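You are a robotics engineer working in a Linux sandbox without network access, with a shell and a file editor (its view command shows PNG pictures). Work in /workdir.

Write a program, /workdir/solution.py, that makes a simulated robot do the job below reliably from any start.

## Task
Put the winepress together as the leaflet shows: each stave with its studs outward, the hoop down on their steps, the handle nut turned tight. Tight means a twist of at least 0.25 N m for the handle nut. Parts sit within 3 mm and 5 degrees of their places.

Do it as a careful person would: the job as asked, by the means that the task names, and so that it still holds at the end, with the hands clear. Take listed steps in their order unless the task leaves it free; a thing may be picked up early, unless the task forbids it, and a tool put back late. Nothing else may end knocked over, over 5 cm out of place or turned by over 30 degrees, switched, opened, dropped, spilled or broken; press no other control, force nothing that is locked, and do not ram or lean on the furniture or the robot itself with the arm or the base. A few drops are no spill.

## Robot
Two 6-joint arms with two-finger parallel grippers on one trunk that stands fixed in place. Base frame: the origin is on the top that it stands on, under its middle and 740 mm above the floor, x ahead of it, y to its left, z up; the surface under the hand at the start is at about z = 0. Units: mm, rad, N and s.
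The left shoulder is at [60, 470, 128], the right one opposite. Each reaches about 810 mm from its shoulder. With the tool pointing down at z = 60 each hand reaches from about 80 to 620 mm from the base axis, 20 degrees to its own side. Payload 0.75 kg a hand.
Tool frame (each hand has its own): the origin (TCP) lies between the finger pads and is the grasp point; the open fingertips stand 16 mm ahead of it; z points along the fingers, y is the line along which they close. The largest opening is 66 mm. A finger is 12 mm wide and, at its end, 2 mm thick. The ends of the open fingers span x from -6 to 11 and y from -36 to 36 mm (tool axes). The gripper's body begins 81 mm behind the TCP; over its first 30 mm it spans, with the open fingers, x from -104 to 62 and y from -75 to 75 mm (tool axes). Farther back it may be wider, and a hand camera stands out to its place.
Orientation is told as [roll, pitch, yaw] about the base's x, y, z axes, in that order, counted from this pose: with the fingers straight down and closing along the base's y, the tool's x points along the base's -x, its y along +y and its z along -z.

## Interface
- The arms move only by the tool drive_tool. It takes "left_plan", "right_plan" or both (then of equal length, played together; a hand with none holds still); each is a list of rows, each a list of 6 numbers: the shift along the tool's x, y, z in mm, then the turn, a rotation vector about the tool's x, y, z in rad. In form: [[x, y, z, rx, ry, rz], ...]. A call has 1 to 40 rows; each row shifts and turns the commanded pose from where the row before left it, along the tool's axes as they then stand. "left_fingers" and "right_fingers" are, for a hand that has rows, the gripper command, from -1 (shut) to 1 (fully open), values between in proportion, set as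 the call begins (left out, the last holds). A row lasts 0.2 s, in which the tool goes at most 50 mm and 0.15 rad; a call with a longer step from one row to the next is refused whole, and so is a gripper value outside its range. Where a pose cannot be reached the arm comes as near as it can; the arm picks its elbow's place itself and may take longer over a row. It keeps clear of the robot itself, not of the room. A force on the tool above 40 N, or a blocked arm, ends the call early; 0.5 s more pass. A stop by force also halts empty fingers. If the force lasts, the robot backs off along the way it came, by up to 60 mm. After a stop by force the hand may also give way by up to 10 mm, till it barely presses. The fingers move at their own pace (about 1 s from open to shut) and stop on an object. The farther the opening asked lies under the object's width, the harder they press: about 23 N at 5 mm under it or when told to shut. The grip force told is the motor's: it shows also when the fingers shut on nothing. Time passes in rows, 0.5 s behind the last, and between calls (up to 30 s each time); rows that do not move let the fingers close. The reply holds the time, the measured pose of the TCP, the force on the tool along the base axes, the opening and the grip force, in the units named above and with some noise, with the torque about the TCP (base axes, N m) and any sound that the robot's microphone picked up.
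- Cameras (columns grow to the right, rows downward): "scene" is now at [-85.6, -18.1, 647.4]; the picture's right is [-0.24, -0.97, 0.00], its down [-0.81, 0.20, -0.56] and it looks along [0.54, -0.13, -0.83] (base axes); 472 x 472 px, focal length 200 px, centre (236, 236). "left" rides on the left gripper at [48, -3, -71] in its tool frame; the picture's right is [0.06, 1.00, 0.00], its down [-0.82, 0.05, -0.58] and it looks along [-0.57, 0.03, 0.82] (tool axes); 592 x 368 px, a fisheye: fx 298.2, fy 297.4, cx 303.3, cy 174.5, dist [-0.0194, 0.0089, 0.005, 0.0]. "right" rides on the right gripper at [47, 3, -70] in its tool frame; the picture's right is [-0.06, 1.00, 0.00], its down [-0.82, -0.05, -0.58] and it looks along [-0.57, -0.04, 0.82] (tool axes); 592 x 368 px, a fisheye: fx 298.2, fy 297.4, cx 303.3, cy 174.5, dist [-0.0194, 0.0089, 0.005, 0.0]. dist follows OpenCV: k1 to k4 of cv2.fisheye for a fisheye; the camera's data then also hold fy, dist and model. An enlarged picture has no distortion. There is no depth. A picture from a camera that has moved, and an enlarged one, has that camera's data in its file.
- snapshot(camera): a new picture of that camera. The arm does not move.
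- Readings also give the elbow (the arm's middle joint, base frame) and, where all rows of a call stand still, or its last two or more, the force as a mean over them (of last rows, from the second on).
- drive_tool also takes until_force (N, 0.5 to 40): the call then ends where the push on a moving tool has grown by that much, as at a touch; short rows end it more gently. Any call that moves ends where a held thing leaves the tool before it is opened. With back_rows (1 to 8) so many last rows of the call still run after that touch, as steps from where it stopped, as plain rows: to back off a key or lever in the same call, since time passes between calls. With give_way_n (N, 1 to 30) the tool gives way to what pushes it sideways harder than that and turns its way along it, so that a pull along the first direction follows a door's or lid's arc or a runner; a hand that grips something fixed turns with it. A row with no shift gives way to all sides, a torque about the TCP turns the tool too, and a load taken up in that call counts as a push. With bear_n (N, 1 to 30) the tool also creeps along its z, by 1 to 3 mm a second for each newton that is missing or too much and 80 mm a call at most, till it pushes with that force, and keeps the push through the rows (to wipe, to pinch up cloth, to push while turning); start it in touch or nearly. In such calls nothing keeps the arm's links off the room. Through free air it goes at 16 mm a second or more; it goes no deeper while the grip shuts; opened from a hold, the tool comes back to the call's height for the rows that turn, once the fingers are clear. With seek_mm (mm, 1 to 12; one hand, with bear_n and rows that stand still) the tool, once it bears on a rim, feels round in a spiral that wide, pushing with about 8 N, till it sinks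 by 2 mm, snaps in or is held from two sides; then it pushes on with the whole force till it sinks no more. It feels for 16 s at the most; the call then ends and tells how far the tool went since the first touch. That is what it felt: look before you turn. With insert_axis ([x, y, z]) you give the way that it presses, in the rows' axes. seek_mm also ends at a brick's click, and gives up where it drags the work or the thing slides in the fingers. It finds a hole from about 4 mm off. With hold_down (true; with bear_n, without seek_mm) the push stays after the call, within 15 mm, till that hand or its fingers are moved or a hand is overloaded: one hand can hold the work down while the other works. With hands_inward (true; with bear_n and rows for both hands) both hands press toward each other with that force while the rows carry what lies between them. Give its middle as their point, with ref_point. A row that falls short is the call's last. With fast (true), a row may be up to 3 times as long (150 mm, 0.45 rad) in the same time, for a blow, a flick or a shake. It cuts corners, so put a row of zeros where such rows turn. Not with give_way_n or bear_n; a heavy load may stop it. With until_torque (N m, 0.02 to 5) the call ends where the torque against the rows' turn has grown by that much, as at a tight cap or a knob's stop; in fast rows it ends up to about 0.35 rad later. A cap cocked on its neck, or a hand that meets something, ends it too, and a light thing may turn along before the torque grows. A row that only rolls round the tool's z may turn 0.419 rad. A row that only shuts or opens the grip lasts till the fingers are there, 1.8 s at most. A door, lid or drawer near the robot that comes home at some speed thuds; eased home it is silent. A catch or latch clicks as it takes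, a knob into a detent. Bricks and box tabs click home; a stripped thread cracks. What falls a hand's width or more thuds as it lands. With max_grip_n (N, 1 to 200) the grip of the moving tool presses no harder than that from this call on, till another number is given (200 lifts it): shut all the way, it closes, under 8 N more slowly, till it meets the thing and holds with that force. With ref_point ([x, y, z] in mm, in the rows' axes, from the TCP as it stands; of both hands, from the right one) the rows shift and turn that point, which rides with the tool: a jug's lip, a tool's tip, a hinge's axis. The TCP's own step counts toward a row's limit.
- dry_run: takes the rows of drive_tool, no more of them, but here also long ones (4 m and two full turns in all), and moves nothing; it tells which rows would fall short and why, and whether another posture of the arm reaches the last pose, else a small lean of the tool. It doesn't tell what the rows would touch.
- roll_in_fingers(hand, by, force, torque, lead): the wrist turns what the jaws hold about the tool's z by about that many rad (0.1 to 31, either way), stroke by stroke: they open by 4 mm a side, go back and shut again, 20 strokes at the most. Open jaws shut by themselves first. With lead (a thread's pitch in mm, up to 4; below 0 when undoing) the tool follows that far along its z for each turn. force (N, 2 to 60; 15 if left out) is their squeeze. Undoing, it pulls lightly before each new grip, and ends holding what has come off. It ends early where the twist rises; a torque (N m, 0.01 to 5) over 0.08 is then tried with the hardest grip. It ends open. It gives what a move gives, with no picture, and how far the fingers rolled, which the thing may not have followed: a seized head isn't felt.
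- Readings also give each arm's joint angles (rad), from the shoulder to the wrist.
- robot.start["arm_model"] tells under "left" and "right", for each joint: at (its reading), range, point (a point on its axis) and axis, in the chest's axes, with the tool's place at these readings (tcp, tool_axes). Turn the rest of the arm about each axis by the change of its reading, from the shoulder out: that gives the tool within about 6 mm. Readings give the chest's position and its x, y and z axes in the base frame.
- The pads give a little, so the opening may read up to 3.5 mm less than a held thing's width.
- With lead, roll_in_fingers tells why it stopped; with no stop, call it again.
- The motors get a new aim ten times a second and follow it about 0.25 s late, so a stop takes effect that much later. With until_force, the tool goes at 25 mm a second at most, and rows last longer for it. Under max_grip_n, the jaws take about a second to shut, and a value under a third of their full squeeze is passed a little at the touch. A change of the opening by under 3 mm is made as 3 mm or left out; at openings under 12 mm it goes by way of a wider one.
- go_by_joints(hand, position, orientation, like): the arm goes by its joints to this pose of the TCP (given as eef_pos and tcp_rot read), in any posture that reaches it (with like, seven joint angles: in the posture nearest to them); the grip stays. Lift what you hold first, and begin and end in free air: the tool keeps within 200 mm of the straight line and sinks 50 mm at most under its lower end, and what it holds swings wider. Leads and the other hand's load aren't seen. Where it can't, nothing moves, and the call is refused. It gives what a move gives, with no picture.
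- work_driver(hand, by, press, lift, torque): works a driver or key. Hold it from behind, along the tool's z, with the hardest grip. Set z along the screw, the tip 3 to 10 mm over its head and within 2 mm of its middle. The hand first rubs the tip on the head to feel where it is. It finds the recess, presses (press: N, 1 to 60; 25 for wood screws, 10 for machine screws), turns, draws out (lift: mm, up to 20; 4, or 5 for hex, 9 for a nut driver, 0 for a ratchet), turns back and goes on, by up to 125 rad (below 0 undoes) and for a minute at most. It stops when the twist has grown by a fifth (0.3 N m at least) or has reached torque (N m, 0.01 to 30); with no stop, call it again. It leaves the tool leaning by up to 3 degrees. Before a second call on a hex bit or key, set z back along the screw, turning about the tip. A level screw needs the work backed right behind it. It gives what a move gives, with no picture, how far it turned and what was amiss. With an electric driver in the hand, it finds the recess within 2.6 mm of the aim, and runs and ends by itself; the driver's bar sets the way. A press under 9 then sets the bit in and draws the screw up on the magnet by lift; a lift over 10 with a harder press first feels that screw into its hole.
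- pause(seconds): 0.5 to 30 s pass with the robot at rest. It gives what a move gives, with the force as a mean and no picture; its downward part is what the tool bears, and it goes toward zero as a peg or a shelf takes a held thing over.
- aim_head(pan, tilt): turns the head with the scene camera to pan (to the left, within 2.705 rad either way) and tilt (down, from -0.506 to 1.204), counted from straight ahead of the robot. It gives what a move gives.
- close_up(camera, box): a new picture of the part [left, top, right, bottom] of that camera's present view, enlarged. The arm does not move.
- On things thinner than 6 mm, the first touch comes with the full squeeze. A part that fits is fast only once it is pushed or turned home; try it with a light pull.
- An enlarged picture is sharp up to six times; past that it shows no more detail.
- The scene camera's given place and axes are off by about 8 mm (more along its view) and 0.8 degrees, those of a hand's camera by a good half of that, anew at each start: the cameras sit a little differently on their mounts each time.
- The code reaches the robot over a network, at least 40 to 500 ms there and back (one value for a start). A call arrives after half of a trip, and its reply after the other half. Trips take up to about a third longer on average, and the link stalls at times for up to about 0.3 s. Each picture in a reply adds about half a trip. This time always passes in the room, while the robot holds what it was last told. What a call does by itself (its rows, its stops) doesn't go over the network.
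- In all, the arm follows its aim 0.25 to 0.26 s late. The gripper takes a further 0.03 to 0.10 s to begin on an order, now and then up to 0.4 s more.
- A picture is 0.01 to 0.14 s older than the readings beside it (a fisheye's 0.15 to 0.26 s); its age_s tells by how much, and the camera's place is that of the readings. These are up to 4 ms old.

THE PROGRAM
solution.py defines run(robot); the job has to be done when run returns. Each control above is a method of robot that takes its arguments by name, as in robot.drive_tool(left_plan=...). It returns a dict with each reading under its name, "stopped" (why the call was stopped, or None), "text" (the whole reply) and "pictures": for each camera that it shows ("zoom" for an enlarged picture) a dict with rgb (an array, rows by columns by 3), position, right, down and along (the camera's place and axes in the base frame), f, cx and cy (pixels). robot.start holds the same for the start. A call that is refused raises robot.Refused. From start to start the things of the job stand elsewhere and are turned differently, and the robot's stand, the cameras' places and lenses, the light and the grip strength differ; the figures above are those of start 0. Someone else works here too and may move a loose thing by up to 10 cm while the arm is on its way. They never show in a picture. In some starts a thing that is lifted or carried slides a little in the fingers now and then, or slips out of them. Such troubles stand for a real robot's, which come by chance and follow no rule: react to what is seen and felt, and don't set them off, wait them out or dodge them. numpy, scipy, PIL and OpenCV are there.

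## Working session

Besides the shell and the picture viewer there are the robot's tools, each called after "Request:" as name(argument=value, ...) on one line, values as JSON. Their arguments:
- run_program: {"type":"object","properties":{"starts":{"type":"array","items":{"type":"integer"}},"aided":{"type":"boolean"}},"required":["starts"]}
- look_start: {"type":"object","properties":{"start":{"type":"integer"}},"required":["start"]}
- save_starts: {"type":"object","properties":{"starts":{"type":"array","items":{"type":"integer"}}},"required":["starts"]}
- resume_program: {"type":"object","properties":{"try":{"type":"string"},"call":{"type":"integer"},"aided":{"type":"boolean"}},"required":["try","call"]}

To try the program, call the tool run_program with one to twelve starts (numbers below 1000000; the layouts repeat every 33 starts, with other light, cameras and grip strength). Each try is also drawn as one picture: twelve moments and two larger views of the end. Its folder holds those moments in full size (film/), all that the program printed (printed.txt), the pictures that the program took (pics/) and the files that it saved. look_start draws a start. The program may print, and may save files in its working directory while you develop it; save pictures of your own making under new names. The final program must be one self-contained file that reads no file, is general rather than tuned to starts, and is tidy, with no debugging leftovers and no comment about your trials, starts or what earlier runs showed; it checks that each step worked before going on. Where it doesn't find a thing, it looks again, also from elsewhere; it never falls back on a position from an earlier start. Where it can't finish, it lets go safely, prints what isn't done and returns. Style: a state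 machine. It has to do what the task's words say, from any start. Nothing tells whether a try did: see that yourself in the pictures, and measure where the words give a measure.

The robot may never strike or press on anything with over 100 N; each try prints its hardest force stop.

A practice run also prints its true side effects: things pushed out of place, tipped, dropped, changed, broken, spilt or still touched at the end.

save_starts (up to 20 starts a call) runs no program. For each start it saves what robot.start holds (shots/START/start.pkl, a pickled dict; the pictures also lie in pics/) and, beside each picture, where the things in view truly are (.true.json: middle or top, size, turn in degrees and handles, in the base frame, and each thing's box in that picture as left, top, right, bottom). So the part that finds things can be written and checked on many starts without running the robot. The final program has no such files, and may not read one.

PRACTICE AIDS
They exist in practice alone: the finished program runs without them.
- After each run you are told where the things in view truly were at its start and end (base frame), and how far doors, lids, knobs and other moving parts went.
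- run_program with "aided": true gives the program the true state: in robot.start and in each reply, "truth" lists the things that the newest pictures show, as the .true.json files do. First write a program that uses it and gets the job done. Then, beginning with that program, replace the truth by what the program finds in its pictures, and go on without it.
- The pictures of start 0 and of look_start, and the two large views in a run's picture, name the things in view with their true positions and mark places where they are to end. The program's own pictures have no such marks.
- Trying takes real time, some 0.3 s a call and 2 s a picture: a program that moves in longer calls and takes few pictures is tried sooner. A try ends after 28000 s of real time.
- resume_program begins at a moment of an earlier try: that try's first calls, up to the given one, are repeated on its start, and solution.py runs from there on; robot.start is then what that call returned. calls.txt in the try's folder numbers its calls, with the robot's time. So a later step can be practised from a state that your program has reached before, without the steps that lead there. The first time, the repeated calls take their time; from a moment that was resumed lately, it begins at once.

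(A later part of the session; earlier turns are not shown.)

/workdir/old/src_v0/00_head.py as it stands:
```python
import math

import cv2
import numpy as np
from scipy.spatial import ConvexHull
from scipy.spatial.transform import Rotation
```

```bash
cd /workdir; cat src/00_head.py src/10_geometry.py src/20_shapes.py src/25_parts.py
```

```text
"""Puts the winepress together: disc, plate, spacers, staves, hoop, washer and handle nut."""

import heapq
import itertools
import math
from collections import Counter
from functools import lru_cache

import cv2
import numpy as np
from scipy.optimize import least_squares
from scipy.spatial import ConvexHull
from scipy.spatial.transform import Rotation

# ---------------------------------------------------------------- poses

UP = np.array([0.0, 0.0, 1.0])
TOOL_DOWN = np.diag([-1.0, 1.0, -1.0])
DEGREE = math.pi / 180


def rot(vector):
    return cv2.Rodrigues(np.asarray(vector, float).reshape(3, 1))[0]


def rotvec(matrix):
    return Rotation.from_matrix(matrix[:3, :3]).as_rotvec()


def about_y(angle):
    cos, sin = math.cos(angle), math.sin(angle)
    return np.array([[cos, 0, sin], [0, 1, 0], [-sin, 0, cos]])


def about_z(angle):
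    cos, sin = math.cos(angle), math.sin(angle)
    return np.array([[cos, -sin, 0], [sin, cos, 0], [0, 0, 1]])


def pose(position=(0.0, 0.0, 0.0), matrix=None):
    result = np.eye(4)
    result[:3, 3] = position
    if matrix is not None:
        result[:3, :3] = matrix
    return result


def standing(position, yaw=0.0):
    return pose(position, about_z(yaw))


def inverse(frame):
    return pose(-frame[:3, :3].T @ frame[:3, 3], frame[:3, :3].T)


def apply(frame, points):
    return np.asarray(points, float) @ frame[:3, :3].T + frame[:3, 3]


def shifted(frame, shift):
    return pose(frame[:3, 3] + shift, frame[:3, :3])


def raised(frame, height):
    return shifted(frame, height * UP)


def nudged(frame, change, pivot=None):
    """A pose shifted by change[:3] and turned by change[3:6] about a point, all in the axes of the pose's parent."""
    pivot = frame[:3, 3] if pivot is None else pivot
    turn = rot(change[3:6])
    return pose(pivot + change[:3] + turn @ (frame[:3, 3] - pivot), turn @ frame[:3, :3])


def difference(frame, reference, point=(0.0, 0.0, 0.0)):
    """The shift of a point of a body, and the body's turn, from one pose to another."""
    return np.r_[apply(frame, point) - apply(reference, point), rotvec(frame[:3, :3] @ reference[:3, :3].T)]


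def yaw_of(frame):
    return math.atan2(frame[1, 0], frame[0, 0])


def tilt_of(frame):
    return math.acos(np.clip(frame[2, 2], -1.0, 1.0))


def turn_of(first, second):
    return math.acos(np.clip(((first[:3, :3] * second[:3, :3]).sum() - 1) / 2, -1.0, 1.0))


def wrap(angle, period=2 * math.pi):
    return (angle + period / 2) % period - period / 2


def unit(vector):
    vector = np.asarray(vector, float)
    return vector / np.maximum(np.linalg.norm(vector, axis=-1, keepdims=True), 1e-9)


def length(vector):
    return math.sqrt(np.dot(vector, vector))


def heading(angle):
    return np.array([math.cos(angle), math.sin(angle), 0.0])


def bearing_of(vector):
    return math.atan2(vector[1], vector[0])


def turn_between(first, second):
    """The shortest rotation that takes one direction into another."""
    axis = np.cross(first, second)
    return rot(unit(axis) * math.atan2(length(axis), float(np.dot(first, second))))


def leaning(yaw, lean):
    """The tool's axes when it faces yaw and its fingers lean forward; the camera is then on the low side."""
    return about_z(yaw) @ about_y(-lean) @ TOOL_DOWN


def corners_of(low, high):
    return np.array(list(itertools.product(*zip(low, high))), float)


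# ---------------------------------------------------------------- shapes

PLAIN, LIT, RIDGE = range(3)
OUTLINE, CREASE, BRIGHT = range(3)
ANY, RED, WOOD, BROWN, GOLD, STEEL, BLACK, WHITE = range(8)


class Convex:
    """The convex solid round some corners."""

    def __init__(self, corners):
        corners = np.asarray(corners, float)
        hull = ConvexHull(corners)
        faces = np.unique(hull.equations.round(4), axis=0)
        self.normals, self.distances = faces[:, :3], -faces[:, 3]
        self.edges = []
        for face, neighbours in enumerate(hull.neighbors):
            for other in neighbours[neighbours > face]:
                first, second = hull.equations[[face, other], :3]
                if first @ second < 0.999:
                    start, end = corners[np.intersect1d(hull.simplices[face], hull.simplices[other])]
                    self.edges.append((start, end, first, second))

    def cloud(self, step):
        return np.concatenate([np.linspace(start, end, 2 + int(length(end - start) / step))
                               for start, end, _, _ in self.edges])

    def span(self, starts, rays, grow):
        """Where rays enter and leave the solid."""
        room = self.distances + grow - starts @ self.normals.T
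        rate = rays @ self.normals.T
        rate = np.where(np.abs(rate) < 1e-9, 1e-9, rate)
        reach = room / rate
        return np.where(rate < 0, reach, -np.inf).max(1), np.where(rate > 0, reach, np.inf).min(1)

    def distance(self, points):
        return (points @ self.normals.T - self.distances).max(1)


def box(low, high, frame=np.eye(4)):
    return Convex(apply(frame, corners_of(low, high)))


class Cylinder:
    """An upright cylinder."""

    def __init__(self, radius, low, high, centre=(0.0, 0.0)):
        self.radius, self.low, self.high, self.centre = radius, low, high, np.array(centre, float)

    def cloud(self, step):
        angles = np.linspace(0, 2 * math.pi, max(6, int(2 * math.pi * self.radius / step)), endpoint=False)
        ring = self.centre + self.radius * np.c_[np.cos(angles), np.sin(angles)]
        levels = 2 + int((self.high - self.low) / max(step, self.radius))
        return np.concatenate([np.c_[ring, np.full(len(ring), z)] for z in np.linspace(self.low, self.high, levels)])

    def span(self, starts, rays, grow):
        flat, way = starts[:, :2] - self.centre, rays[:, :2]
        square = (way ** 2).sum(1) + 1e-9
        nearest = -(flat * way).sum(1) / square
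        inside = nearest ** 2 - ((flat ** 2).sum(1) - (self.radius + grow) ** 2) / square
        half = np.where(inside > 0, np.sqrt(np.abs(inside)), -1e9)
        rise = np.where(np.abs(rays[:, 2]) < 1e-9, 1e-9, rays[:, 2])
        first, second = (self.low - grow - starts[:, 2]) / rise, (self.high + grow - starts[:, 2]) / rise
        return (np.maximum(nearest - half, np.minimum(first, second)),
                np.minimum(nearest + half, np.maximum(first, second)))

    def distance(self, points):
        aside = np.hypot(points[:, 0] - self.centre[0], points[:, 1] - self.centre[1]) - self.radius
        above = np.maximum(self.low - points[:, 2], points[:, 2] - self.high)
        return np.hypot(np.maximum(aside, 0), np.maximum(above, 0)) + np.minimum(np.maximum(aside, above), 0)


def shaft(radius):
    return Cylinder(radius, -1e4, 1e4) if radius else None


class Shape:
    """A rigid thing: the edges that a camera can see of it, and the solids, each perhaps hollow, that it fills.

    An edge sample is a point, its tangent, and for each of the two faces that meet there the face's normal and the
    direction into it. A LIT edge borders an upward face that outshines its surroundings; a RIDGE shows only where
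    it is part of the outline. The bulk, if given, is a coarser set of solids to keep clear of.
    """

    def __init__(self, solids=(), step=5.0):
        self.samples, self.barrels, self.solids = [np.zeros((0, 20))], [], [(solid, None) for solid in solids]
        self.bulk, self.step = None, step

    def finished(self):
        self.samples, self.bulk = np.concatenate(self.samples), self.bulk or self.solids
        self.cloud = np.unique(np.concatenate([solid.cloud(self.step) for solid, _ in self.bulk]).round(2), axis=0)
        self.middle = (self.cloud.min(0) + self.cloud.max(0)) / 2
        self.radius = float(np.linalg.norm(self.cloud - self.middle, axis=1).max())
        return self

    def edge(self, points, tangents, first, second, colour, mark=PLAIN):
        points = np.asarray(points, float)
        tangents, first, second = (unit(np.broadcast_to(v, points.shape)) for v in (tangents, first, second))
        into_first, into_second = np.cross(tangents, first), np.cross(tangents, second)
        into_first *= -np.sign((into_first * second).sum(1, keepdims=True))
        into_second *= -np.sign((into_second * first).sum(1, keepdims=True))
        marks = np.tile([colour, mark], (len(points), 1))
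        self.samples.append(np.c_[points, tangents, first, second, into_first, into_second, marks])

    def line(self, start, end, first, second, colour, step, mark=PLAIN):
        start, end = np.asarray(start, float), np.asarray(end, float)
        count = max(1, round(length(end - start) / step))
        parts = (np.arange(count)[:, None] + 1.0) / (count + 1.0)
        self.edge(start + parts * (end - start), end - start, first, second, colour, mark)

    def circle(self, radius, height, facing, outward, colour, count, mark=PLAIN, gap=0.0, centre=(0.0, 0.0)):
        angles = gap + (np.arange(count) + 0.5) / count * (2 * math.pi - 2 * gap)
        radial = np.c_[np.cos(angles), np.sin(angles), np.zeros(count)]
        points = radius * radial + [centre[0], centre[1], height]
        self.edge(points, np.cross(UP, radial), facing * UP, outward * radial, colour, mark)

    def barrel(self, radius, low, high, colour, count):
        self.barrels.append((radius, low + (np.arange(count) + 1.0) / (count + 1.0) * (high - low), colour))

    def tube(self, bore, radius, low, high, colour, count, foot=True):
        self.circle(radius, high, 1, 1, colour, count)
        if foot:
            self.circle(radius, low, -1, 1, colour, count)
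        if high - low > 6:
            self.barrel(radius, low, high, colour, int((high - low) / 3))
        self.solids.append((Cylinder(radius, low, high), shaft(bore)))

    def prism(self, profile, half, colour, step):
        """The edges of a counter-clockwise (x, z) profile drawn out along y; hollow corners are left out."""
        corners = np.array([[x, 0.0, z] for x, z in profile])
        sides = np.roll(corners, -1, 0) - corners
        normals = unit(np.cross([0.0, 1.0, 0.0], sides))
        across = np.array([0.0, half, 0.0])
        for k, corner in enumerate(corners):
            for end in (across, -across):
                self.line(corner + end, corner + sides[k] + end, normals[k], end, colour, step)
            if sides[k] @ normals[k - 1] < 0:
                self.line(corner - across, corner + across, normals[k - 1], normals[k], colour, step / 2)

    def block(self, solid, colour, step, mark=RIDGE):
        for start, end, first, second in solid.edges:
            self.line(start, end, first, second, colour, step, mark)
        self.solids.append((solid, None))

    def edges_from(self, eye):
        """All edge samples as seen from a point: place, tangent, own side, colour, kind, and which face the eye."""
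        points, tangents, first, second, into_first, into_second = np.split(self.samples[:, :18], 6, axis=1)
        colours, marks = self.samples[:, 18:].astype(int).T
        sight = unit(eye - points)
        facing_first, facing_second = (first * sight).sum(1), (second * sight).sum(1)
        crease = (facing_first > 0) & (facing_second > 0)
        take_first = np.where(crease, first[:, 2] >= second[:, 2], facing_first > 0)
        own = np.where(take_first[:, None], into_first, into_second)
        kinds = np.where(crease, CREASE, OUTLINE)
        kinds[(marks == LIT) & take_first | crease & (np.abs(first[:, 2] - second[:, 2]) > 0.6)] = BRIGHT
        shown = np.maximum(facing_first, facing_second) > 0.03
        shown &= ~crease | (np.minimum(facing_first, facing_second) > 0.06) & (marks != RIDGE)
        columns = [[points], [tangents], [own], [colours], [kinds], [shown]]
        for radius, heights, colour in self.barrels:
            far, count = max(length(eye[:2]), radius * 1.0001), len(heights)
            for side in (-1, 1):
                radial = heading(bearing_of(eye) + side * math.acos(radius / far))
                values = (radius * radial + heights[:, None] * UP, np.tile(UP, (count, 1)), np.tile(-radial, (count, 1)),
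                          np.full(count, colour), np.full(count, OUTLINE), np.full(count, far > radius * 1.15))
                for column, value in zip(columns, values):
                    column.append(value)
        return [np.concatenate(column) for column in columns]

    def hides(self, points, eye, grow):
        rays = eye - points
        nearest = 0.5 / np.linalg.norm(rays, axis=1)
        hidden = np.zeros(len(points), bool)
        for solid, hollow in self.solids:
            enter, leave = solid.span(points, rays, grow)
            enter, leave = np.maximum(enter, nearest), np.minimum(leave, 1.0)
            hit = enter < leave
            if hollow is not None and hit.any():
                hollow_enter, hollow_leave = hollow.span(points, rays, -grow)
                hit &= (enter < hollow_enter) | (leave > hollow_leave)
            hidden |= hit
        return hidden

    def distance(self, points):
        nearest = np.full(len(points), np.inf)
        for solid, hollow in self.bulk:
            away = solid.distance(points)
            nearest = np.minimum(nearest, away if hollow is None else np.maximum(away, -hollow.distance(points)))
        return nearest


class Thing:
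    """A shape at a pose in the base frame."""

    def __init__(self, shape, frame, kind=None):
        self.shape, self.pose, self.kind = shape, frame, kind

    @property
    def middle(self):
        return apply(self.pose, self.shape.middle)

    def gap(self, other, enough):
        """The distance to another thing; anything beyond enough counts as enough."""
        if length(self.middle - other.middle) > self.shape.radius + other.shape.radius + enough:
            return enough
        between = inverse(other.pose) @ self.pose
        least = enough
        for points, shape in ((apply(between, self.shape.cloud), other.shape),
                              (apply(inverse(between), other.shape.cloud), self.shape)):
            points = points[((points - shape.middle) ** 2).sum(1) < (shape.radius + enough) ** 2]
            if len(points):
                least = min(least, float(shape.distance(points).min()))
        return least


# ---------------------------------------------------------------- the winepress, the room and the gripper (mm)

FLOOR, SOCKET_TOP, SOCKET_RING, SPINDLE_TOP = 68.0, 84.0, 62.0, 200.0
STAVE_STEP, STAVE_LENGTH = 90.0, 112.0
SOCKETS = [standing(SOCKET_RING * heading(angle * DEGREE) + FLOOR * UP, angle * DEGREE) for angle in range(18, 360, 36)]
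SLOTS = [standing([x, y, 6.0]) for x in (25.0, -25.0) for y in (-96.0, -48.0, 0.0, 48.0, 96.0)]
FINGERTIP = np.array([3.7, 0.0, 15.4])
WIDEST = 66.0


def pan_shape():
    """The origin is on the table under the spindle, and x points along the spout."""
    shape = Shape()
    shape.circle(96.0, 78.4, 1, 1, RED, 100, gap=0.26)
    shape.circle(92.0, 78.4, 1, -1, RED, 100, LIT, gap=0.26)
    shape.circle(96.0, 64.8, -1, 1, RED, 80, gap=0.26)
    shape.barrel(5.8, SOCKET_TOP, 125.0, ANY, 10)
    shape.circle(3.9, SPINDLE_TOP, 1, 1, ANY, 12)
    shape.solids = [(Cylinder(96.0, 64.8, 78.4), shaft(92.0)), (Cylinder(96.0, 64.8, FLOOR), None),
                    (Cylinder(6.0, FLOOR, SPINDLE_TOP), None)]
    shape.bulk = [shape.solids[0], shape.solids[2], (Cylinder(98.0, 0.0, FLOOR), None),
                  (Cylinder(72.0, FLOOR, SOCKET_TOP), shaft(53.0)), (box([90, -19, 60], [122, 19, 78]), None)]
    depth = SOCKET_TOP - FLOOR
    for socket in SOCKETS:
        for thick, wide, outward in ((8.57, 16.25, 1), (6.23, 14.05, -1)):
            rim = apply(socket, [[thick, -wide, depth], [thick, wide, depth], [-thick, wide, depth], [-thick, -wide, depth]])
            for start, end in zip(rim, np.roll(rim, -1, 0)):
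                shape.line(start, end, UP, outward * np.cross(end - start, UP), RED, 5.0, LIT)
        shape.solids.append((box([-8.57, -16.25, 0], [8.57, 16.25, depth], socket),
                             box([-6.23, -14.05, -500], [6.23, 14.05, 500], socket)))
    for side in (-1, 1):
        shape.line([98, side * 17.3, 73], [120, side * 17.3, 73], UP, [0, side, 0], RED, 3.0)
    for angle in (60, 180, 300):
        foot = 90.0 * heading(angle * DEGREE)[:2]
        shape.circle(13.0, 4.0, 1, 1, BLACK, 16, centre=foot)
        shape.bulk.append((Cylinder(13.0, 0.0, 60.0, foot), None))
    return shape.finished()


def stave_shape():
    """The origin is in the middle of the foot, and x points to the side with the studs and the step."""
    profile = [(-6, 0), (6, 0), (6, STAVE_STEP), (1, STAVE_STEP), (1, 102), (-3, STAVE_LENGTH), (-6, STAVE_LENGTH)]
    neck = [[x, y, z] for x, z in profile[3:] + [(-6, STAVE_STEP)] for y in (-14, 14)]
    shape = Shape([box([-6, -14, 0], [6, 14, STAVE_STEP]), Convex(neck)])
    shape.prism(profile, 14.0, WOOD, 3.0)
    return shape.finished()


def wheel_shape(colour, thickness, hub, height):
    shape = Shape()
    shape.tube(6.5, 51.0, 0.0, thickness, colour, 80)
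    shape.tube(6.5, hub, thickness, height, colour, 36, foot=False)
    shape.circle(6.5, height, 1, -1, colour, 20)
    return shape.finished()


def ring_shape(colour, bore, radius, height, band=()):
    shape = Shape()
    count = int(30 + radius)
    shape.tube(bore, radius, 0.0, height, colour, count)
    shape.circle(bore, height, 1, -1, colour, int(15 + bore))
    shape.circle(bore, 0.0, -1, -1, colour, int(15 + bore))
    for level in band:
        shape.circle(radius, level, -1, 1, ANY, count)
    return shape.finished()


def nut_shape():
    """The handle lies along x."""
    shape = Shape([Cylinder(11.0, 0.0, 22.0)])
    bar = [corners_of(-half, half) + 30 * UP for half in np.array([41.8, 7.0, 8.0]) - 4.0 * (1 - np.eye(3))]
    shape.block(Convex(np.concatenate(bar)), RED, 2.5)
    shape.circle(15.8, 0.0, -1, 1, RED, 48, RIDGE)
    shape.circle(13.0, 22.0, 1, 1, RED, 40, RIDGE)
    shape.bulk = [shape.solids[1], (Cylinder(16.0, 0.0, 10.0), shaft(6.5)), (Cylinder(13.0, 10.0, 22.0), shaft(6.5))]
    return shape.finished()


def rack_shape():
    shape = Shape(step=12.0)
    shape.block(box([-42, -125, 0], [42, 125, 22]), ANY, 5.0, PLAIN)
    return shape.finished()


def leaflet_shape():
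    """The origin is in the middle of the lower edge; the board leans back along x."""
    shape = Shape(step=25.0)
    shape.block(box([0, -209, 2], [3, 209, 298], pose(matrix=about_y(30 * DEGREE))), WHITE, 6.0)
    shape.bulk = [(Convex([[x, y, z] for x, z in ((-3, 0), (147, 262), (160, 262), (230, 0)) for y in (-212, 212)]), None)]
    return shape.finished()


def finger_corner(side, opening, near, outer, back):
    """A point on one of a finger's four long edges, some way back from its tip."""
    return np.array([8.7 + 0.205 * back if near else -1.3 - 0.352 * back,
                     side * (opening / 2 + 0.097 * back + outer * (1.72 + 0.327 * back)), FINGERTIP[2] - back])


@lru_cache(maxsize=None)
def fingers_shape(opening):
    shape = Shape(step=6.0)
    for side in (-1, 1):
        corners = [finger_corner(side, opening, *which) for which in itertools.product((0, 1), (0, 1), (0, 62))]
        root = corners_of([-22, side * (opening / 2 + 5), -76], [21, side * (opening / 2 + 36), -50])
        shape.solids.append((Convex(np.r_[corners, root]), None))
        inner, outer, far, near = [0, -side, 0.097], [0, side, 0.424], [-1, 0, 0.352], [1, 0, 0.205]
        for start, end, first, second, step in (((0, 0, 0), (0, 0, 50), inner, far, 2.5),
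                                                ((1, 1, 0), (1, 1, 35), outer, near, 2.0),
                                                ((0, 0, 0), (1, 0, 0), inner, UP, 1.0)):
            shape.line(finger_corner(side, opening, *start), finger_corner(side, opening, *end), first, second, BLACK, step)
    return shape.finished()


class Kind:
    """A sort of part, with the colour, height and radius of the face by which it is spotted from above."""

    def __init__(self, name, shape, colour, level, radius, height, turns_alike=0):
        self.name, self.shape, self.colour, self.level, self.radius = name, shape, colour, level, radius
        self.height, self.turns_alike = height, turns_alike

    @property
    def round(self):
        return self.turns_alike == 0


PAN = Kind("pan", pan_shape(), RED, 75.0, 92.0, SPINDLE_TOP, 1)
DISC = Kind("drain disc", wheel_shape(STEEL, 3.0, 14.0, 22.0), STEEL, 4.0, 50.0, 22.0)
PLATE = Kind("pressing plate", wheel_shape(BROWN, 16.0, 22.0, 30.0), BROWN, 14.0, 51.0, 30.0)
SPACER = Kind("spacer block", ring_shape(WOOD, 6.5, 25.0, 30.0, (11.0, 19.0)), WOOD, 27.0, 26.0, 30.0)
STAVE = Kind("stave", stave_shape(), WOOD, 60.0, 14.0, STAVE_LENGTH, 1)
HOOP = Kind("hoop", ring_shape(BLACK, 66.4, 71.0, 18.0), BLACK, 9.0, 69.0, 18.0)
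WASHER = Kind("thrust washer", ring_shape(GOLD, 6.6, 19.0, 10.0), GOLD, 7.0, 19.0, 10.0)
NUT = Kind("handle nut", nut_shape(), RED, 27.0, 20.0, 38.0, 2)
RACK = Kind("rack", rack_shape(), WOOD, 70.0, 90.0, 22.0, 1)
LEAFLET = Kind("leaflet", leaflet_shape(), WHITE, 0.0, 209.0, 260.0, 1)
PALM = Shape([box([-30, -76, -112], [34, 76, -75]), box([30, -20, -105], [63, 20, -66]),
              box([-105, -26, -155], [-25, 26, -81]), box([-32, -38, -200], [36, 38, -100])], 12.0).finished()
ARM_BASE = Shape([Cylinder(122.0, 0.0, 24.0), Cylinder(76.0, 24.0, 85.0), Cylinder(62.0, 85.0, 165.0),
                  box([-230, -55, 0], [0, 55, 80])], 25.0).finished()
CAMERA_POLE = Shape([Cylinder(58.0, 0.0, 60.0, (5, 0)), Cylinder(45.0, 60.0, 300.0, (-25, 0)),
                     Cylinder(50.0, 300.0, 720.0, (-145, 0))], 25.0).finished()
ARM_LINK = Shape([box([-36, -36, -30], [36, 36, 335])], 30.0).finished()
```

```bash
cd /workdir; cat src/30_vision.py src/35_finder.py src/40_kinematics.py
```

```text
# ---------------------------------------------------------------- pictures

# Ranges of log red/green, log blue/green and log brightness, each counted from the colour of the table.
COLOURS = {RED: ((0.42, 9), (-0.4, 0.4), (-9, 9)), WOOD: ((0.045, 0.3), (-0.38, -0.05), (-0.55, 9)),
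           BROWN: ((0.17, 0.45), (-0.4, -0.08), (-1.1, 0.05)), GOLD: ((0.02, 0.6), (-9, -0.45), (-9, 9)),
           STEEL: ((-0.3, -0.04), (0.03, 0.4), (-0.6, 9)), BLACK: ((-0.35, 0.25), (-0.4, 0.5), (-9, -0.75)),
           WHITE: ((-0.3, -0.05), (0.06, 0.4), (0.2, 9))}
SOFTNESS = (0.015, 0.015, 0.08)


def camera_pose(picture):
    left, _, right = np.linalg.svd(np.c_[picture["right"], picture["down"], picture["along"]])
    return pose(picture["position"], left @ right)


class View:
    """A picture without distortion, with the camera's pose, the table's colour in it, and the robot's parts."""

    def __init__(self, picture, camera, table=None, robot_parts=()):
        self.rgb = np.asarray(picture["rgb"], np.float32)
        self.focal, self.centre = picture["f"], np.array([picture["cx"], picture["cy"]]) - 0.5
        self.camera, self.table, self.robot_parts = camera, table, list(robot_parts)
        self.blurred = {}

    def project(self, points):
        points = np.atleast_2d(points)
        return self.centre + self.focal * points[:, :2] / np.maximum(points[:, 2:], 1.0)

    def pixels_of(self, points):
        return self.project(apply(inverse(self.camera), points))

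    def contains(self, pixels, margin=0):
        height, width = self.rgb.shape[:2]
        return (pixels >= margin).all(1) & (pixels[:, 0] < width - margin) & (pixels[:, 1] < height - margin)

    def sample(self, pixels, blur=1.0):
        if blur not in self.blurred:
            self.blurred[blur] = cv2.GaussianBlur(self.rgb, (0, 0), blur)
        pixels = pixels.astype(np.float32)
        return cv2.remap(self.blurred[blur], pixels[..., 0], pixels[..., 1], cv2.INTER_LINEAR,
                         borderMode=cv2.BORDER_REPLICATE)

    def shades(self, rgb):
        logs = np.log((rgb + 6) / (self.table + 6))
        return logs[..., 0] - logs[..., 1], logs[..., 2] - logs[..., 1], logs.mean(-1)

    def likeness(self, colour, rgb):
        """How well pixels go with one of the parts' colours, from 0 to 1."""
        like = np.ones(rgb.shape[:-1])
        if colour != ANY and self.table is not None:
            for shade, (low, high), soft in zip(self.shades(rgb), COLOURS[colour], SOFTNESS):
                like *= np.clip(0.5 + np.minimum(shade - low, high - shade) / (3 * soft), 0, 1)
        return like

    def hidden(self, points, things, grow=1.0):
        """Which points the things hide from the camera."""
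        eye, hidden = self.camera[:3, 3], np.zeros(len(points), bool)
        rays = unit(points - eye)
        for thing in things:
            way = thing.middle - eye
            near = np.flatnonzero(way @ way - (rays @ way) ** 2 < (thing.shape.radius + grow) ** 2)
            if len(near):
                back = inverse(thing.pose)
                hidden[near] |= thing.shape.hides(apply(back, points[near]), apply(back, eye), grow)
        return hidden


class Sight:
    """One shape in one view, behind some other things. placing(x) gives its pose for the unknowns x."""

    def __init__(self, view, shape, placing, others=()):
        self.view, self.shape, self.placing, self.others = view, shape, placing, list(others)
        self.points, self.hits = np.zeros((0, 3)), np.zeros(0)

    def search(self, x, reach):
        """Looks across each visible edge, up to reach mm to either side, for edges in the picture."""
        view, placed = self.view, self.placing(x)
        frame = inverse(view.camera) @ placed
        eye = inverse(frame)[:3, 3]
        points, tangents, own, colours, kinds, shown = self.shape.edges_from(eye)
        seen = apply(frame, points)
        pixels = view.project(seen)
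        along = view.project(apply(frame, points + 0.1 * tangents)) - pixels
        scale = view.focal / np.maximum(seen[:, 2], 1.0)
        index = np.flatnonzero(shown & (seen[:, 2] > 10) & view.contains(pixels, 5)
                               & (np.linalg.norm(along, axis=1) > 0.015 * scale))
        index = index[~self.shape.hides(points[index], eye, -0.15)]
        index = index[~view.hidden(apply(placed, points[index]), self.others, 0.6)]
        self.points, self.hits = points[index], np.zeros(len(index))
        if not len(index):
            return
        pixels, along, colours, kinds = pixels[index], unit(along[index]), colours[index], kinds[index]
        self.normals = along[:, ::-1] * [-1, 1]
        inward = view.project(apply(frame, points[index] + 0.1 * own[index])) - pixels
        self.normals *= np.where((inward * self.normals).sum(1) < 0, -1, 1)[:, None]
        self.pixels, self.scale = pixels, float(np.median(scale[index]))
        half = max(reach * self.scale, 4.0)
        step = 0.5 if half < 14 else 1.0 if half < 36 else 2.0
        offsets = np.arange(-int(half / step) - 7, int(half / step) + 8) * step
        lines = pixels[:, None] + offsets[None, :, None] * self.normals[:, None]
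        blur = max(0.8, step)
        profile = sum(view.sample(lines + k * blur * along[:, None], blur) for k in (-3, -1.5, 0, 1.5, 3)) / 5
        lag = 2 if step < 1 else 1
        change = profile[:, 2 * lag:] - profile[:, :-2 * lag]
        level = profile[:, lag:-lag].mean(2) + 25
        grey = change.mean(2)
        tint = np.linalg.norm(change - grey[..., None], axis=2)
        strength = np.where((kinds == BRIGHT)[:, None] & (grey <= 0), 0, np.hypot(grey, 1.5 * tint))
        before, middle, after = strength[:, :-2], strength[:, 1:-1], strength[:, 2:]
        peak = (middle > before) & (middle >= after)
        bend = np.minimum(before + after - 2 * middle, -1e-6)
        self.found = offsets[lag + 1:-lag - 1] + step * np.clip(0.5 * (before - after) / bend, -0.5, 0.5)
        contrast = np.maximum(middle - 1.0, 0) / level[:, 1:-1]
        inner = np.minimum(np.arange(lag + 1, len(offsets) - lag - 1) + 2 * lag + 1, len(offsets) - 1)
        fitting = np.ones(contrast.shape)
        for colour in np.unique(colours):
            fitting[colours == colour] = 0.35 + 0.65 * view.likeness(colour, profile[colours == colour][:, inner])
        self.edges = np.where(peak, contrast ** 2 / (contrast ** 2 + 0.04 ** 2), 0)
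        self.worth = self.edges * fitting

    def offsets(self, x):
        return ((self.view.pixels_of(apply(self.placing(x), self.points)) - self.pixels) * self.normals).sum(1)

    def pull(self, offsets, width):
        """Where the picture's edges draw each sample, and how surely."""
        nearness = self.worth * np.exp(-0.5 * ((self.found - offsets[:, None]) / width) ** 2)
        total = nearness.sum(1)
        return (nearness * self.found).sum(1) / (total + 1e-9) - offsets, total / (total + 0.2)

    def judge(self, x):
        if len(self.points):
            near = np.abs(self.found - self.offsets(x)[:, None]) < max(1.0, 0.35 * self.scale)
            self.hits = (self.edges * near).max(1)


class Fit:
    """Finds the unknowns x that lay the shapes on the pictures' edges. Each is 0, give or take its spread.

    Its support is the share of the edges that should be in view which the pictures do show.
    """

    def __init__(self, sights, spread, reach, start=None, finest=1.2):
        spread = np.asarray(spread, float)
        x = np.zeros(len(spread)) if start is None else np.array(start, float)
        information = np.diag(spread ** -2.0)
        for reach in [reach] + [step for step in (8.0, 3.0, 1.2) if finest <= step < 0.65 * reach]:
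            for sight in sights:
                sight.search(x, reach)
            active = [sight for sight in sights if len(sight.points)]
            slopes = [self.slope(sight, x, spread) for sight in active]
            for part in (0.55, 0.55, 0.45, 0.38, 0.3, 0.25, 0.2):
                information, drift = np.diag(spread ** -2.0), -x / spread ** 2
                for sight, slope in zip(active, slopes):
                    width = max(part * reach * sight.scale, 0.9)
                    error, trust = sight.pull(sight.offsets(x), width)
                    trust = trust / (2.5 * width) ** 2
                    information += slope.T @ (trust[:, None] * slope)
                    drift += slope.T @ (trust * error)
                x = x + np.linalg.solve(information, drift)
        for sight in sights:
            sight.judge(x)
        hits = np.concatenate([sight.hits for sight in sights])
        self.sights, self.x, self.covariance = sights, x, np.linalg.inv(information)
        self.samples, self.support = len(hits), float(hits.sum() / (len(hits) + 3))
        self.pose = sights[0].placing(x)

    @staticmethod
    def slope(sight, x, spread):
        here, steps = sight.offsets(x), np.minimum(spread, 1.0) * 1e-3
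        return np.array([(sight.offsets(x + step * axis) - here) / step for step, axis in zip(steps, np.eye(len(x)))]).T


def fit_things(views, things, spread, reach, others=(), pivot=None, start=None, finest=1.2):
    """Fits things that move as one, by a shift and a turn in the base frame about a pivot."""
    pivot = things[0].middle if pivot is None else pivot
    sights = [Sight(view, thing.shape, lambda x, frame=thing.pose: nudged(frame, x, pivot),
                    [other for other in itertools.chain(things, others, view.robot_parts) if other is not thing])
              for view in views for thing in things]
    return Fit(sights, spread, reach, start, finest)


def best_fit(views, guesses, spread, reach, others=()):
    """Tries several guesses, each a list of things, and refines the one that the pictures bear out best."""
    rough = [(fit_things(views, things, spread, reach, others, finest=3.0), things) for things in guesses]
    fit, things = max(rough, key=lambda pair: pair[0].support)
    moved = fit.pose @ inverse(things[0].pose)
    return fit_things(views, [Thing(thing.shape, moved @ thing.pose) for thing in things], spread, 3.0, others)


# ---------------------------------------------------------------- finding things on the table

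CELL = 4.0
GRID = np.stack(np.meshgrid(np.arange(-50, 780, CELL), np.arange(-760, 640, CELL), indexing="ij"), -1)
ON_TABLE = (25.0, 25.0, 3.0, 0.01, 0.01, 0.25)


def table_colour(views, things):
    """The middling colour of the table in front of the robot, or None if too little of it is in view."""
    points = np.c_[GRID[25:130:2, 80:300:2].reshape(-1, 2), np.zeros(53 * 110)]
    colours = []
    for view in views:
        pixels = view.pixels_of(points)
        free = view.contains(pixels) & ~view.hidden(points, list(things) + view.robot_parts, 8.0)
        if free.any():
            colours.append(view.sample(pixels[None, free])[0])
    return np.median(np.concatenate(colours), 0) if sum(map(len, colours)) > 100 else None


def colour_map(views, colour, level):
    """How much of a colour lies at each cell of a level plane, and which cells are in view."""
    points = np.dstack([GRID, np.full(GRID.shape[:2], level)]).reshape(-1, 3)
    total, count = np.zeros(GRID.shape[:2]), np.zeros(GRID.shape[:2])
    for view in views:
        pixels = view.pixels_of(points)
        seen = view.contains(pixels).reshape(count.shape)
        total += seen * view.likeness(colour, view.sample(pixels.reshape(GRID.shape)))
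        count += seen
    return total / np.maximum(count, 1), count > 0


def ring_mean(values, inner, outer):
    span = np.arange(-int(outer / CELL), int(outer / CELL) + 1) * CELL
    radius = np.hypot(*np.meshgrid(span, span))
    kernel = ((radius >= inner) & (radius <= outer)).astype(float)
    return cv2.filter2D(values, -1, kernel / kernel.sum(), borderType=cv2.BORDER_CONSTANT)


def peaks(score, apart, least, most):
    score, found = score.copy(), []
    while len(found) < most and score.max() > least:
        found.append(np.r_[GRID[np.unravel_index(score.argmax(), score.shape)], 0.0])
        score[np.linalg.norm(GRID - found[-1][:2], axis=2) < apart] = 0
    return found


def long_axis(values, centre, radius):
    """The middle and the direction of the patch round a point."""
    near = np.linalg.norm(GRID - centre[:2], axis=2) < radius
    weights, points = values[near] + 1e-9, GRID[near]
    middle = weights @ points / weights.sum()
    axes = np.linalg.eigh(np.cov(points.T, aweights=weights))[1]
    return np.r_[middle, 0.0], bearing_of(axes[:, 1])


def unexplained(views, colour, level, things):
    """A colour map without what the known things account for."""
    values, _ = colour_map(views, colour, level)
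    cells = np.flatnonzero(values > 0.1)
    points = np.c_[GRID.reshape(-1, 2)[cells], np.full(len(cells), level)]
    eye = views[0].camera[:3, 3]
    beyond = eye + (points - eye) * (eye[2] + 2) / (eye[2] - level)
    values.flat[cells[views[0].hidden(beyond, things, 7.0)]] = 0
    return values


def spot(views, kind, things, most=3):
    """Guesses at where things of a kind stand: for each place, the poses worth trying there."""
    values = unexplained(views, kind.colour, kind.level, things)
    if kind is HOOP:
        score = ring_mean(values, 64, 74) - np.maximum(ring_mean(values, 35, 52), ring_mean(values, 86, 100))
    else:
        score = ring_mean(values, 0, kind.radius) - ring_mean(values, kind.radius + 8, kind.radius + 22)
    guesses = []
    for place in peaks(score, max(kind.radius, 40), 0.1, most):
        if kind is NUT:
            middle, yaw = long_axis(values, place, 55)
            guesses.append([standing(middle, yaw + turn) for turn in (0, -0.3, 0.3)])
        elif kind is RACK:
            middle, yaw = long_axis(values, place, 190)
            guesses.append([standing(middle, yaw + turn) @ pose([x, y, 0]) for turn in (-math.pi / 2, math.pi / 2)
                            for x in (-12, 12) for y in (-12, 12)])
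        else:
            guesses.append([standing(place)])
    return guesses


def spout_evidence(views, frame):
    """How red the views are where a pan at this pose has its spout and legs, and not beside them."""
    spout = corners_of([103, -13, 70], [116, 13, 70])
    flanks = corners_of([108, -27, 70], [116, 27, 70])
    legs = np.array([90 * heading(angle * DEGREE) + z * UP for angle in (60, 180, 300) for z in (12, 24)])
    evidence = 0.0
    for view in views:
        for points, weight in ((spout, 1.0), (flanks, -0.5), (legs, 0.5)):
            pixels = view.pixels_of(apply(frame, points))
            red = view.likeness(RED, view.sample(pixels[None]))[0]
            evidence += weight * (red * view.contains(pixels)).mean()
    return evidence


def fit_pan(views, place):
    """The pan's fit near a place. The sockets give its yaw but for tenths of a turn, and the spout gives the rest."""
    guesses = [[Thing(PAN.shape, standing(place, yaw * DEGREE))] for yaw in (0, 9, 18, 27)]
    frame = best_fit(views, guesses, ON_TABLE, 12.0).pose
    frame = max((frame @ standing([0, 0, 0], yaw * DEGREE) for yaw in range(0, 360, 36)),
                key=lambda turned: spout_evidence(views, turned))
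    return fit_things(views, [Thing(PAN.shape, frame)], (10.0, 10.0, 15.0, 0.02, 0.02, 0.05), 3.0)


def find_leaflet(views, things):
    """The leaflet is the wide white patch whose lower edge stands on the table."""
    white, _ = colour_map(views, WHITE, 0.0)
    ahead, behind = (cv2.blur(np.roll(white, shift, 0), (int(380 / CELL), 9), borderType=cv2.BORDER_CONSTANT)
                     for shift in (-6, 6))
    for place in peaks(ahead - behind, 150, 0.1, 2):
        guesses = [[Thing(LEAFLET.shape, standing(place + [0, y, 0], yaw))] for y in (-30, 0, 30) for yaw in (-0.12, 0, 0.12)]
        fit = best_fit(views, guesses, ON_TABLE, 25.0, things)
        if fit.support > 0.45:
            return fit.pose
    return None


def racked(frame, slots):
    return [Thing(RACK.shape, frame, RACK)] + [Thing(STAVE.shape, frame @ slot, STAVE) for slot in slots]


# ---------------------------------------------------------------- kinematics

JOINTS = [0, 1, 3, 4, 5, 6]


class Chain:
    """An arm of waist, shoulder, elbow and a three-joint wrist, with its sizes from the robot's own model."""

    def __init__(self, model, chest):
        points = np.array(model["point"]) + chest
        self.shoulder = points[1]
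        upper = points[3] - points[1]
        self.upper, self.fore = length(upper), length(points[5] - points[3])
        self.hand = length(np.array(model["tcp"]) + chest - points[5])
        self.sense = np.sign(model["axis"][0][2])
        outward = heading(self.sense * model["at"][0])
        self.crook = math.atan2(upper @ outward, upper[2]) - model["at"][1]
        self.limits = np.array(model["range"])[JOINTS]

    def links(self, q):
        """The elbow, the wrist, the tool's pose and the six joint axes."""
        waist = about_z(self.sense * q[0])
        elbow = self.shoulder + self.upper * (waist @ about_y(q[1] + self.crook))[:, 2]
        fore = waist @ about_y(q[1] + q[2]) @ about_z(self.sense * q[3])
        wrist = elbow + self.fore * fore[:, 2]
        tool = fore @ about_y(q[4]) @ about_z(self.sense * q[5])
        axes = [self.sense * UP, waist[:, 1], waist[:, 1], self.sense * fore[:, 2], fore[:, 1], self.sense * tool[:, 2]]
        return elbow, wrist, pose(wrist + self.hand * tool[:, 2], tool), np.array(axes)

    def forward(self, q):
        return self.links(q)[2]

    def jacobian(self, q):
        elbow, wrist, tool, axes = self.links(q)
        pivots = np.array([self.shoulder, self.shoulder, elbow, wrist, wrist, wrist])
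        return np.r_[np.cross(axes, tool[:3, 3] - pivots).T, axes.T]

    def solve(self, tool):
        """The joint angles for a pose, elbow up, or None where it is too far or too near."""
        way = tool[:3, 3] - self.hand * tool[:3, 2] - self.shoulder
        far = length(way)
        if not 100 < far < self.upper + self.fore - 0.5:
            return None
        bearing, slope = math.atan2(way[1], way[0]), math.atan2(math.hypot(way[0], way[1]), way[2])
        upper = slope - math.acos((far ** 2 + self.upper ** 2 - self.fore ** 2) / (2 * far * self.upper))
        fore = slope + math.acos((far ** 2 + self.fore ** 2 - self.upper ** 2) / (2 * far * self.fore))
        wrist = (about_z(bearing) @ about_y(fore)).T @ tool[:3, :3]
        return np.array([self.sense * bearing, upper - self.crook, fore - upper + self.crook,
                         self.sense * math.atan2(wrist[1, 2], wrist[0, 2]), math.acos(np.clip(wrist[2, 2], -1, 1)),
                         self.sense * math.atan2(wrist[2, 1], -wrist[2, 0])])
```

```bash
cd /workdir; cat dev/core.py dev/t_find.py dev/plib2.py dev/p6.py; ls runs/010_start0 runs/010_start0/pics; head -c 1500 runs/010_start0/calls.txt
```

```text
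import glob, json, pickle, os, sys
from PIL import Image
def load(upto='99', ns=None):
    ns={} if ns is None else ns
    for f in sorted(glob.glob('/workdir/'+os.environ.get('SRC','src')+'/*.py')):
        if os.path.basename(f)[:2]<=upto: exec(compile(open(f).read(),f,'exec'),ns)
    return ns
import numpy as np, cv2
def pic(path):
    d=json.load(open(path[:-4]+'.json')); d={k:(np.array(v) if isinstance(v,list) else v) for k,v in d.items()}
    d['rgb']=np.array(Image.open(path).convert('RGB')); return d
def draw(view,sights,x,scale=2,gain=1.0):
    im=cv2.resize(np.clip(view.rgb*gain,0,255).astype(np.uint8),None,fx=scale,fy=scale,interpolation=cv2.INTER_CUBIC)
    for s in sights:
        if s.view is not view or not s.measured or not len(s.points): continue
        T=s.placing(x); u=(view.project(s.points@T[:3,:3].T+T[:3,3])+0.5)*scale-0.5
        hits=getattr(s,'hits',np.zeros(len(u)))
        if len(hits)!=len(u): hits=np.zeros(len(u))
        for p,h in zip(u,hits):
            cv2.circle(im,(int(round(p[0]*8)),int(round(p[1]*8))),8 if scale>=1.5 else 6,(0,255,0) if h>0.4 else (0,120,255),-1,cv2.LINE_AA,3)
    return im
def save(ims,out,cols=2):
    h=max(i.shape[0] for i in ims); w=max(i.shape[1] for i in ims); rows=(len(ims)+cols-1)//cols
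    M=np.zeros((rows*h,cols*w,3),np.uint8)
    for k,i in enumerate(ims): M[k//cols*h:k//cols*h+i.shape[0],k%cols*w:k%cols*w+i.shape[1]]=i
    Image.fromarray(M).save(out)
import sys,time; sys.path.insert(0,'/workdir/dev')
from core import *
t0=time.time(); globals().update(load('35')); print('load',time.time()-t0)
np.set_printoptions(precision=1,suppress=True,linewidth=170)
def drawfit(view,fits,scale=1.5):
    im=cv2.resize(np.clip(view.rgb,0,255).astype(np.uint8),None,fx=scale,fy=scale,interpolation=cv2.INTER_CUBIC)
    for f in fits:
      for s in f.sights:
        if s.view is not view or not len(s.points): continue
        u=(view.pixels_of(apply(s.placing(f.x),s.points))+0.5)*scale-0.5
        for p,h in zip(u,s.hits): cv2.circle(im,(int(round(p[0]*8)),int(round(p[1]*8))),6,(0,255,0) if h>0.4 else (0,120,255),-1,cv2.LINE_AA,3)
    return im
if __name__=='__main__':
  for s in (0,4,8,10,16,19,25,29):
    t0=time.time()
    st,log=pickle.load(open(f'runs/010_start{s}/log.pkl','rb')); T=log[2]['truth']
    V=[View(e['pic'],camera_pose(e['pic'])) for e in log if e.get('tag')=='half']
    L=[View(e['pic'],camera_pose(e['pic'])) for e in log if e.get('tag') in('leaflet',)]
    tb=table_colour(V,[])
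    for v in V+L: v.table=tb
    PV=[View(e['pic'],camera_pose(e['pic']),tb) for e in log if e.get('tag')=='pan']; f=fit_pan(PV,spot(V,PAN,[],1)[0][0][:3,3]); pan=f.pose; print(round(f.support,2),np.round([spout_evidence(PV,pan@standing([0,0,0],a*36*DEGREE)) for a in range(10)],2)); t=[t for t in T if t['name']=='press pan'][0]
    a=np.radians(t['yaw']-90); Pn=standing(np.r_[t['centre'][:2],0]-8*heading(a),a)
    print(s,'pan',None if pan is None else (difference(pan,Pn)*[1,1,1,57,57,57]),round(time.time()-t0,1))
    K=Pn@inverse(pan); pan=Pn
    for v in V+L: v.camera=K@v.camera
    things=[Thing(PAN.shape,pan)]
    lf=find_leaflet(V+L,things); print('  leaflet',None if lf is None else (lf[:3,3],round(yaw_of(lf),2)),round(time.time()-t0,1))
    if lf is not None: things.append(Thing(LEAFLET.shape,lf))
    things+=[Thing(ARM_BASE,standing([60,y,0])) for y in(470,-470)]+[Thing(CAMERA_POLE,np.eye(4))]
    for g in spot(V,RACK,things,1):
        f=best_fit(V,[racked(p,SLOTS) for p in g],ON_TABLE,14.0,things); S=[t for t in T if t['name']=='stave']
        print('  rack',round(f.support,2),f.pose[:3,3]-np.mean([t['centre'] for t in S],0)*[1,1,0],round(np.degrees(wrap(yaw_of(f.pose)-np.radians(S[0]['yaw']-90))),1),round(time.time()-t0,1))
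        things+=racked(f.pose,SLOTS)
    for k in (HOOP,PLATE,DISC,SPACER,WASHER,NUT):
        o=[]
        for g in spot(V,k,things,4):
            f=best_fit(V,[[Thing(k.shape,p)] for p in g],ON_TABLE,10.0,things); c=[length((f.pose[:3,3]-t['centre'])[:2]) for t in T if t['name']==k.name]
            o.append((round(f.support,2),f.pose[:2,3].round(),round(min(c)) if c else None))
        print('  ',k.name,o)
    print(round(time.time()-t0,1))
import pickle, time
def tool_at(p,yaw=0,lean=0): return pose(p,rot_z(np.radians(yaw))@about_y(-np.radians(lean))@TOOL_DOWN)
def read_pose(r,h): return pose(r[h+'_eef_pos'],Rotation.from_euler('xyz',r[h+'_tcp_rot']).as_matrix()@TOOL_DOWN)
def fproject(pic,X):
    d=np.atleast_2d(X)-pic['position']
    x,y,z=d@pic['right'],d@pic['down'],d@pic['along']
    if pic.get('model')=='fisheye':
        r=np.hypot(x,y); t=np.arctan2(r,z); k=pic['dist']
        td=t*(1+k[0]*t**2+k[1]*t**4+k[2]*t**6+k[3]*t**8); s=td/np.maximum(r,1e-9)
        return np.c_[pic['cx']+pic['f']*x*s,pic['cy']+pic['fy']*y*s]
    return np.c_[pic['cx']+pic['f']*x/z,pic['cy']+pic['f']*y/z]
class P:
    def __init__(s,robot):
        s.robot=robot; s.r=robot.start; s.cmd={}; s.ch={}; s.log=[]; s.mount={}
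        for h in ('left','right'):
            s.cmd[h]=raised(read_pose(s.r,h),5); s.ch[h]=Chain(s.r['arm_model'][h],np.array(s.r['chest position']))
            s.mount[h]=inverse(read_pose(s.r,h))@camera_pose(s.r['pictures'][h])
    def path(s,h,Ts,fingers=None,**kw):
        rows=[]
        for T in Ts:
            d=inverse(s.cmd[h])@T; rows.append([float(x) for x in np.r_[d[:3,3],rotvec(d)]]); s.cmd[h]=T
        for i in range(0,len(rows),40):
            a={h+'_plan':rows[i:i+40]}
            if fingers is not None: a[h+'_fingers']=fingers
            s.r=s.robot.drive_tool(**a,**kw)
            if s.r['stopped']: print('STOP',s.r['stopped']); s.cmd[h]=read_pose(s.r,h)
        s.log.append(dict(kind='move',h=h,cmd=s.cmd[h],read={a:b for a,b in s.r.items() if a not in('pictures','text','truth')}))
    def go(s,h,T,**kw):
        c=s.ch[h]; a,b=c.solve(s.cmd[h]),c.solve(T)
        if b is None or (b<c.limits[:,0]+.1).any() or (b>c.limits[:,1]-.05).any(): return False
        n=1
        while True:
            Ts=[s.cmd[h]]+[c.forward(a+(b-a)*(k+1)/n) for k in range(n)]
            D=[inverse(u)@v for u,v in zip(Ts,Ts[1:])]
            if all(length(d[:3,3])<48 and length(rotvec(d))<.145 for d in D): break
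            n+=1
        s.path(h,Ts[1:],**kw); return True
    def zoom(s,c,X,rad,tag=''):
        p=dict(s.robot.start['pictures'][c])
        if c!='scene':
            C=read_pose(s.r,c)@s.mount[c]; p.update(position=C[:3,3],right=C[:3,0],down=C[:3,1],along=C[:3,2])
        u=fproject(p,X)[0]; hh=p['f']*rad/length(np.array(X)-p['position']); H,W=p['rgb'].shape[:2]
        box=[max(0,u[0]-hh),max(0,u[1]-hh),min(W,u[0]+hh),min(H,max(u[1]+hh,30))]
        try: r=s.robot.close_up(camera=c,box=[float(x) for x in box])
        except s.robot.Refused as e: print(e); return
        s.log.append(dict(kind='pic',tag=tag,h=c,pic=r['pictures']['zoom'],cmd=s.cmd.get(c),read={a:b for a,b in s.r.items() if a not in('pictures','text','truth')},truth=r.get('truth')))
        return r['pictures']['zoom']
    def done(s): pickle.dump((s.robot.start,s.log),open('log.pkl','wb'))
def run(robot):
    a=P(robot)
    park={'left':tool_at([250,450,330]),'right':tool_at([250,-450,330])}
    for h in park: a.go(h,park[h])
    a.r=robot.aim_head(pan=0.0,tilt=0.95)
    p=robot.snapshot(camera='scene'); a.log.append(dict(kind='pic',tag='wide',h='scene',pic=p['pictures']['scene'],truth=p.get('truth')))
    robot.start['pictures']['scene']=p['pictures']['scene']
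    T=p['truth']; get=lambda n:[t for t in T if t['name']==n]
    for y in (300,-300): a.zoom('scene',[240,y,0],400,'half')
    pan=get('press pan')[0]['centre']
    a.zoom('scene',[560,pan[1],100],280,'leaflet')
    a.zoom('scene',[pan[0],pan[1],90],135,'pan')
    a.zoom('scene',np.mean([t['centre'] for t in get('stave')],0),160,'rack')
    for n in ('hoop','drain disc','pressing plate','spacer block'):
        for t in get(n): a.zoom('scene',t['centre'],100,n)
    a.done()
runs/010_start0:
calls.txt
film
film.png
log.pkl
pics
printed.txt
solution.py

runs/010_start0/pics:
000_left.json
000_left.png
000_right.json
000_right.png
000_scene.json
000_scene.png
005_scene.json
005_scene.png
006_zoom.json
006_zoom.png
007_zoom.json
007_zoom.png
008_zoom.json
008_zoom.png
009_zoom.json
009_zoom.png
010_zoom.json
010_zoom.png
011_zoom.json
011_zoom.png
012_zoom.json
012_zoom.png
013_zoom.json
013_zoom.png
014_zoom.json
014_zoom.png
015_zoom.json
015_zoom.png
1 2.6 s drive_tool
2 4.9 s drive_tool
3 6.2 s aim_head
4 6.4 s snapshot
5 6.6 s close_up
6 6.9 s close_up
7 7.1 s close_up
8 7.3 s close_up
9 7.6 s close_up
10 7.8 s close_up
11 8.0 s close_up
12 8.3 s close_up
13 8.5 s close_up
14 8.7 s close_up
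```

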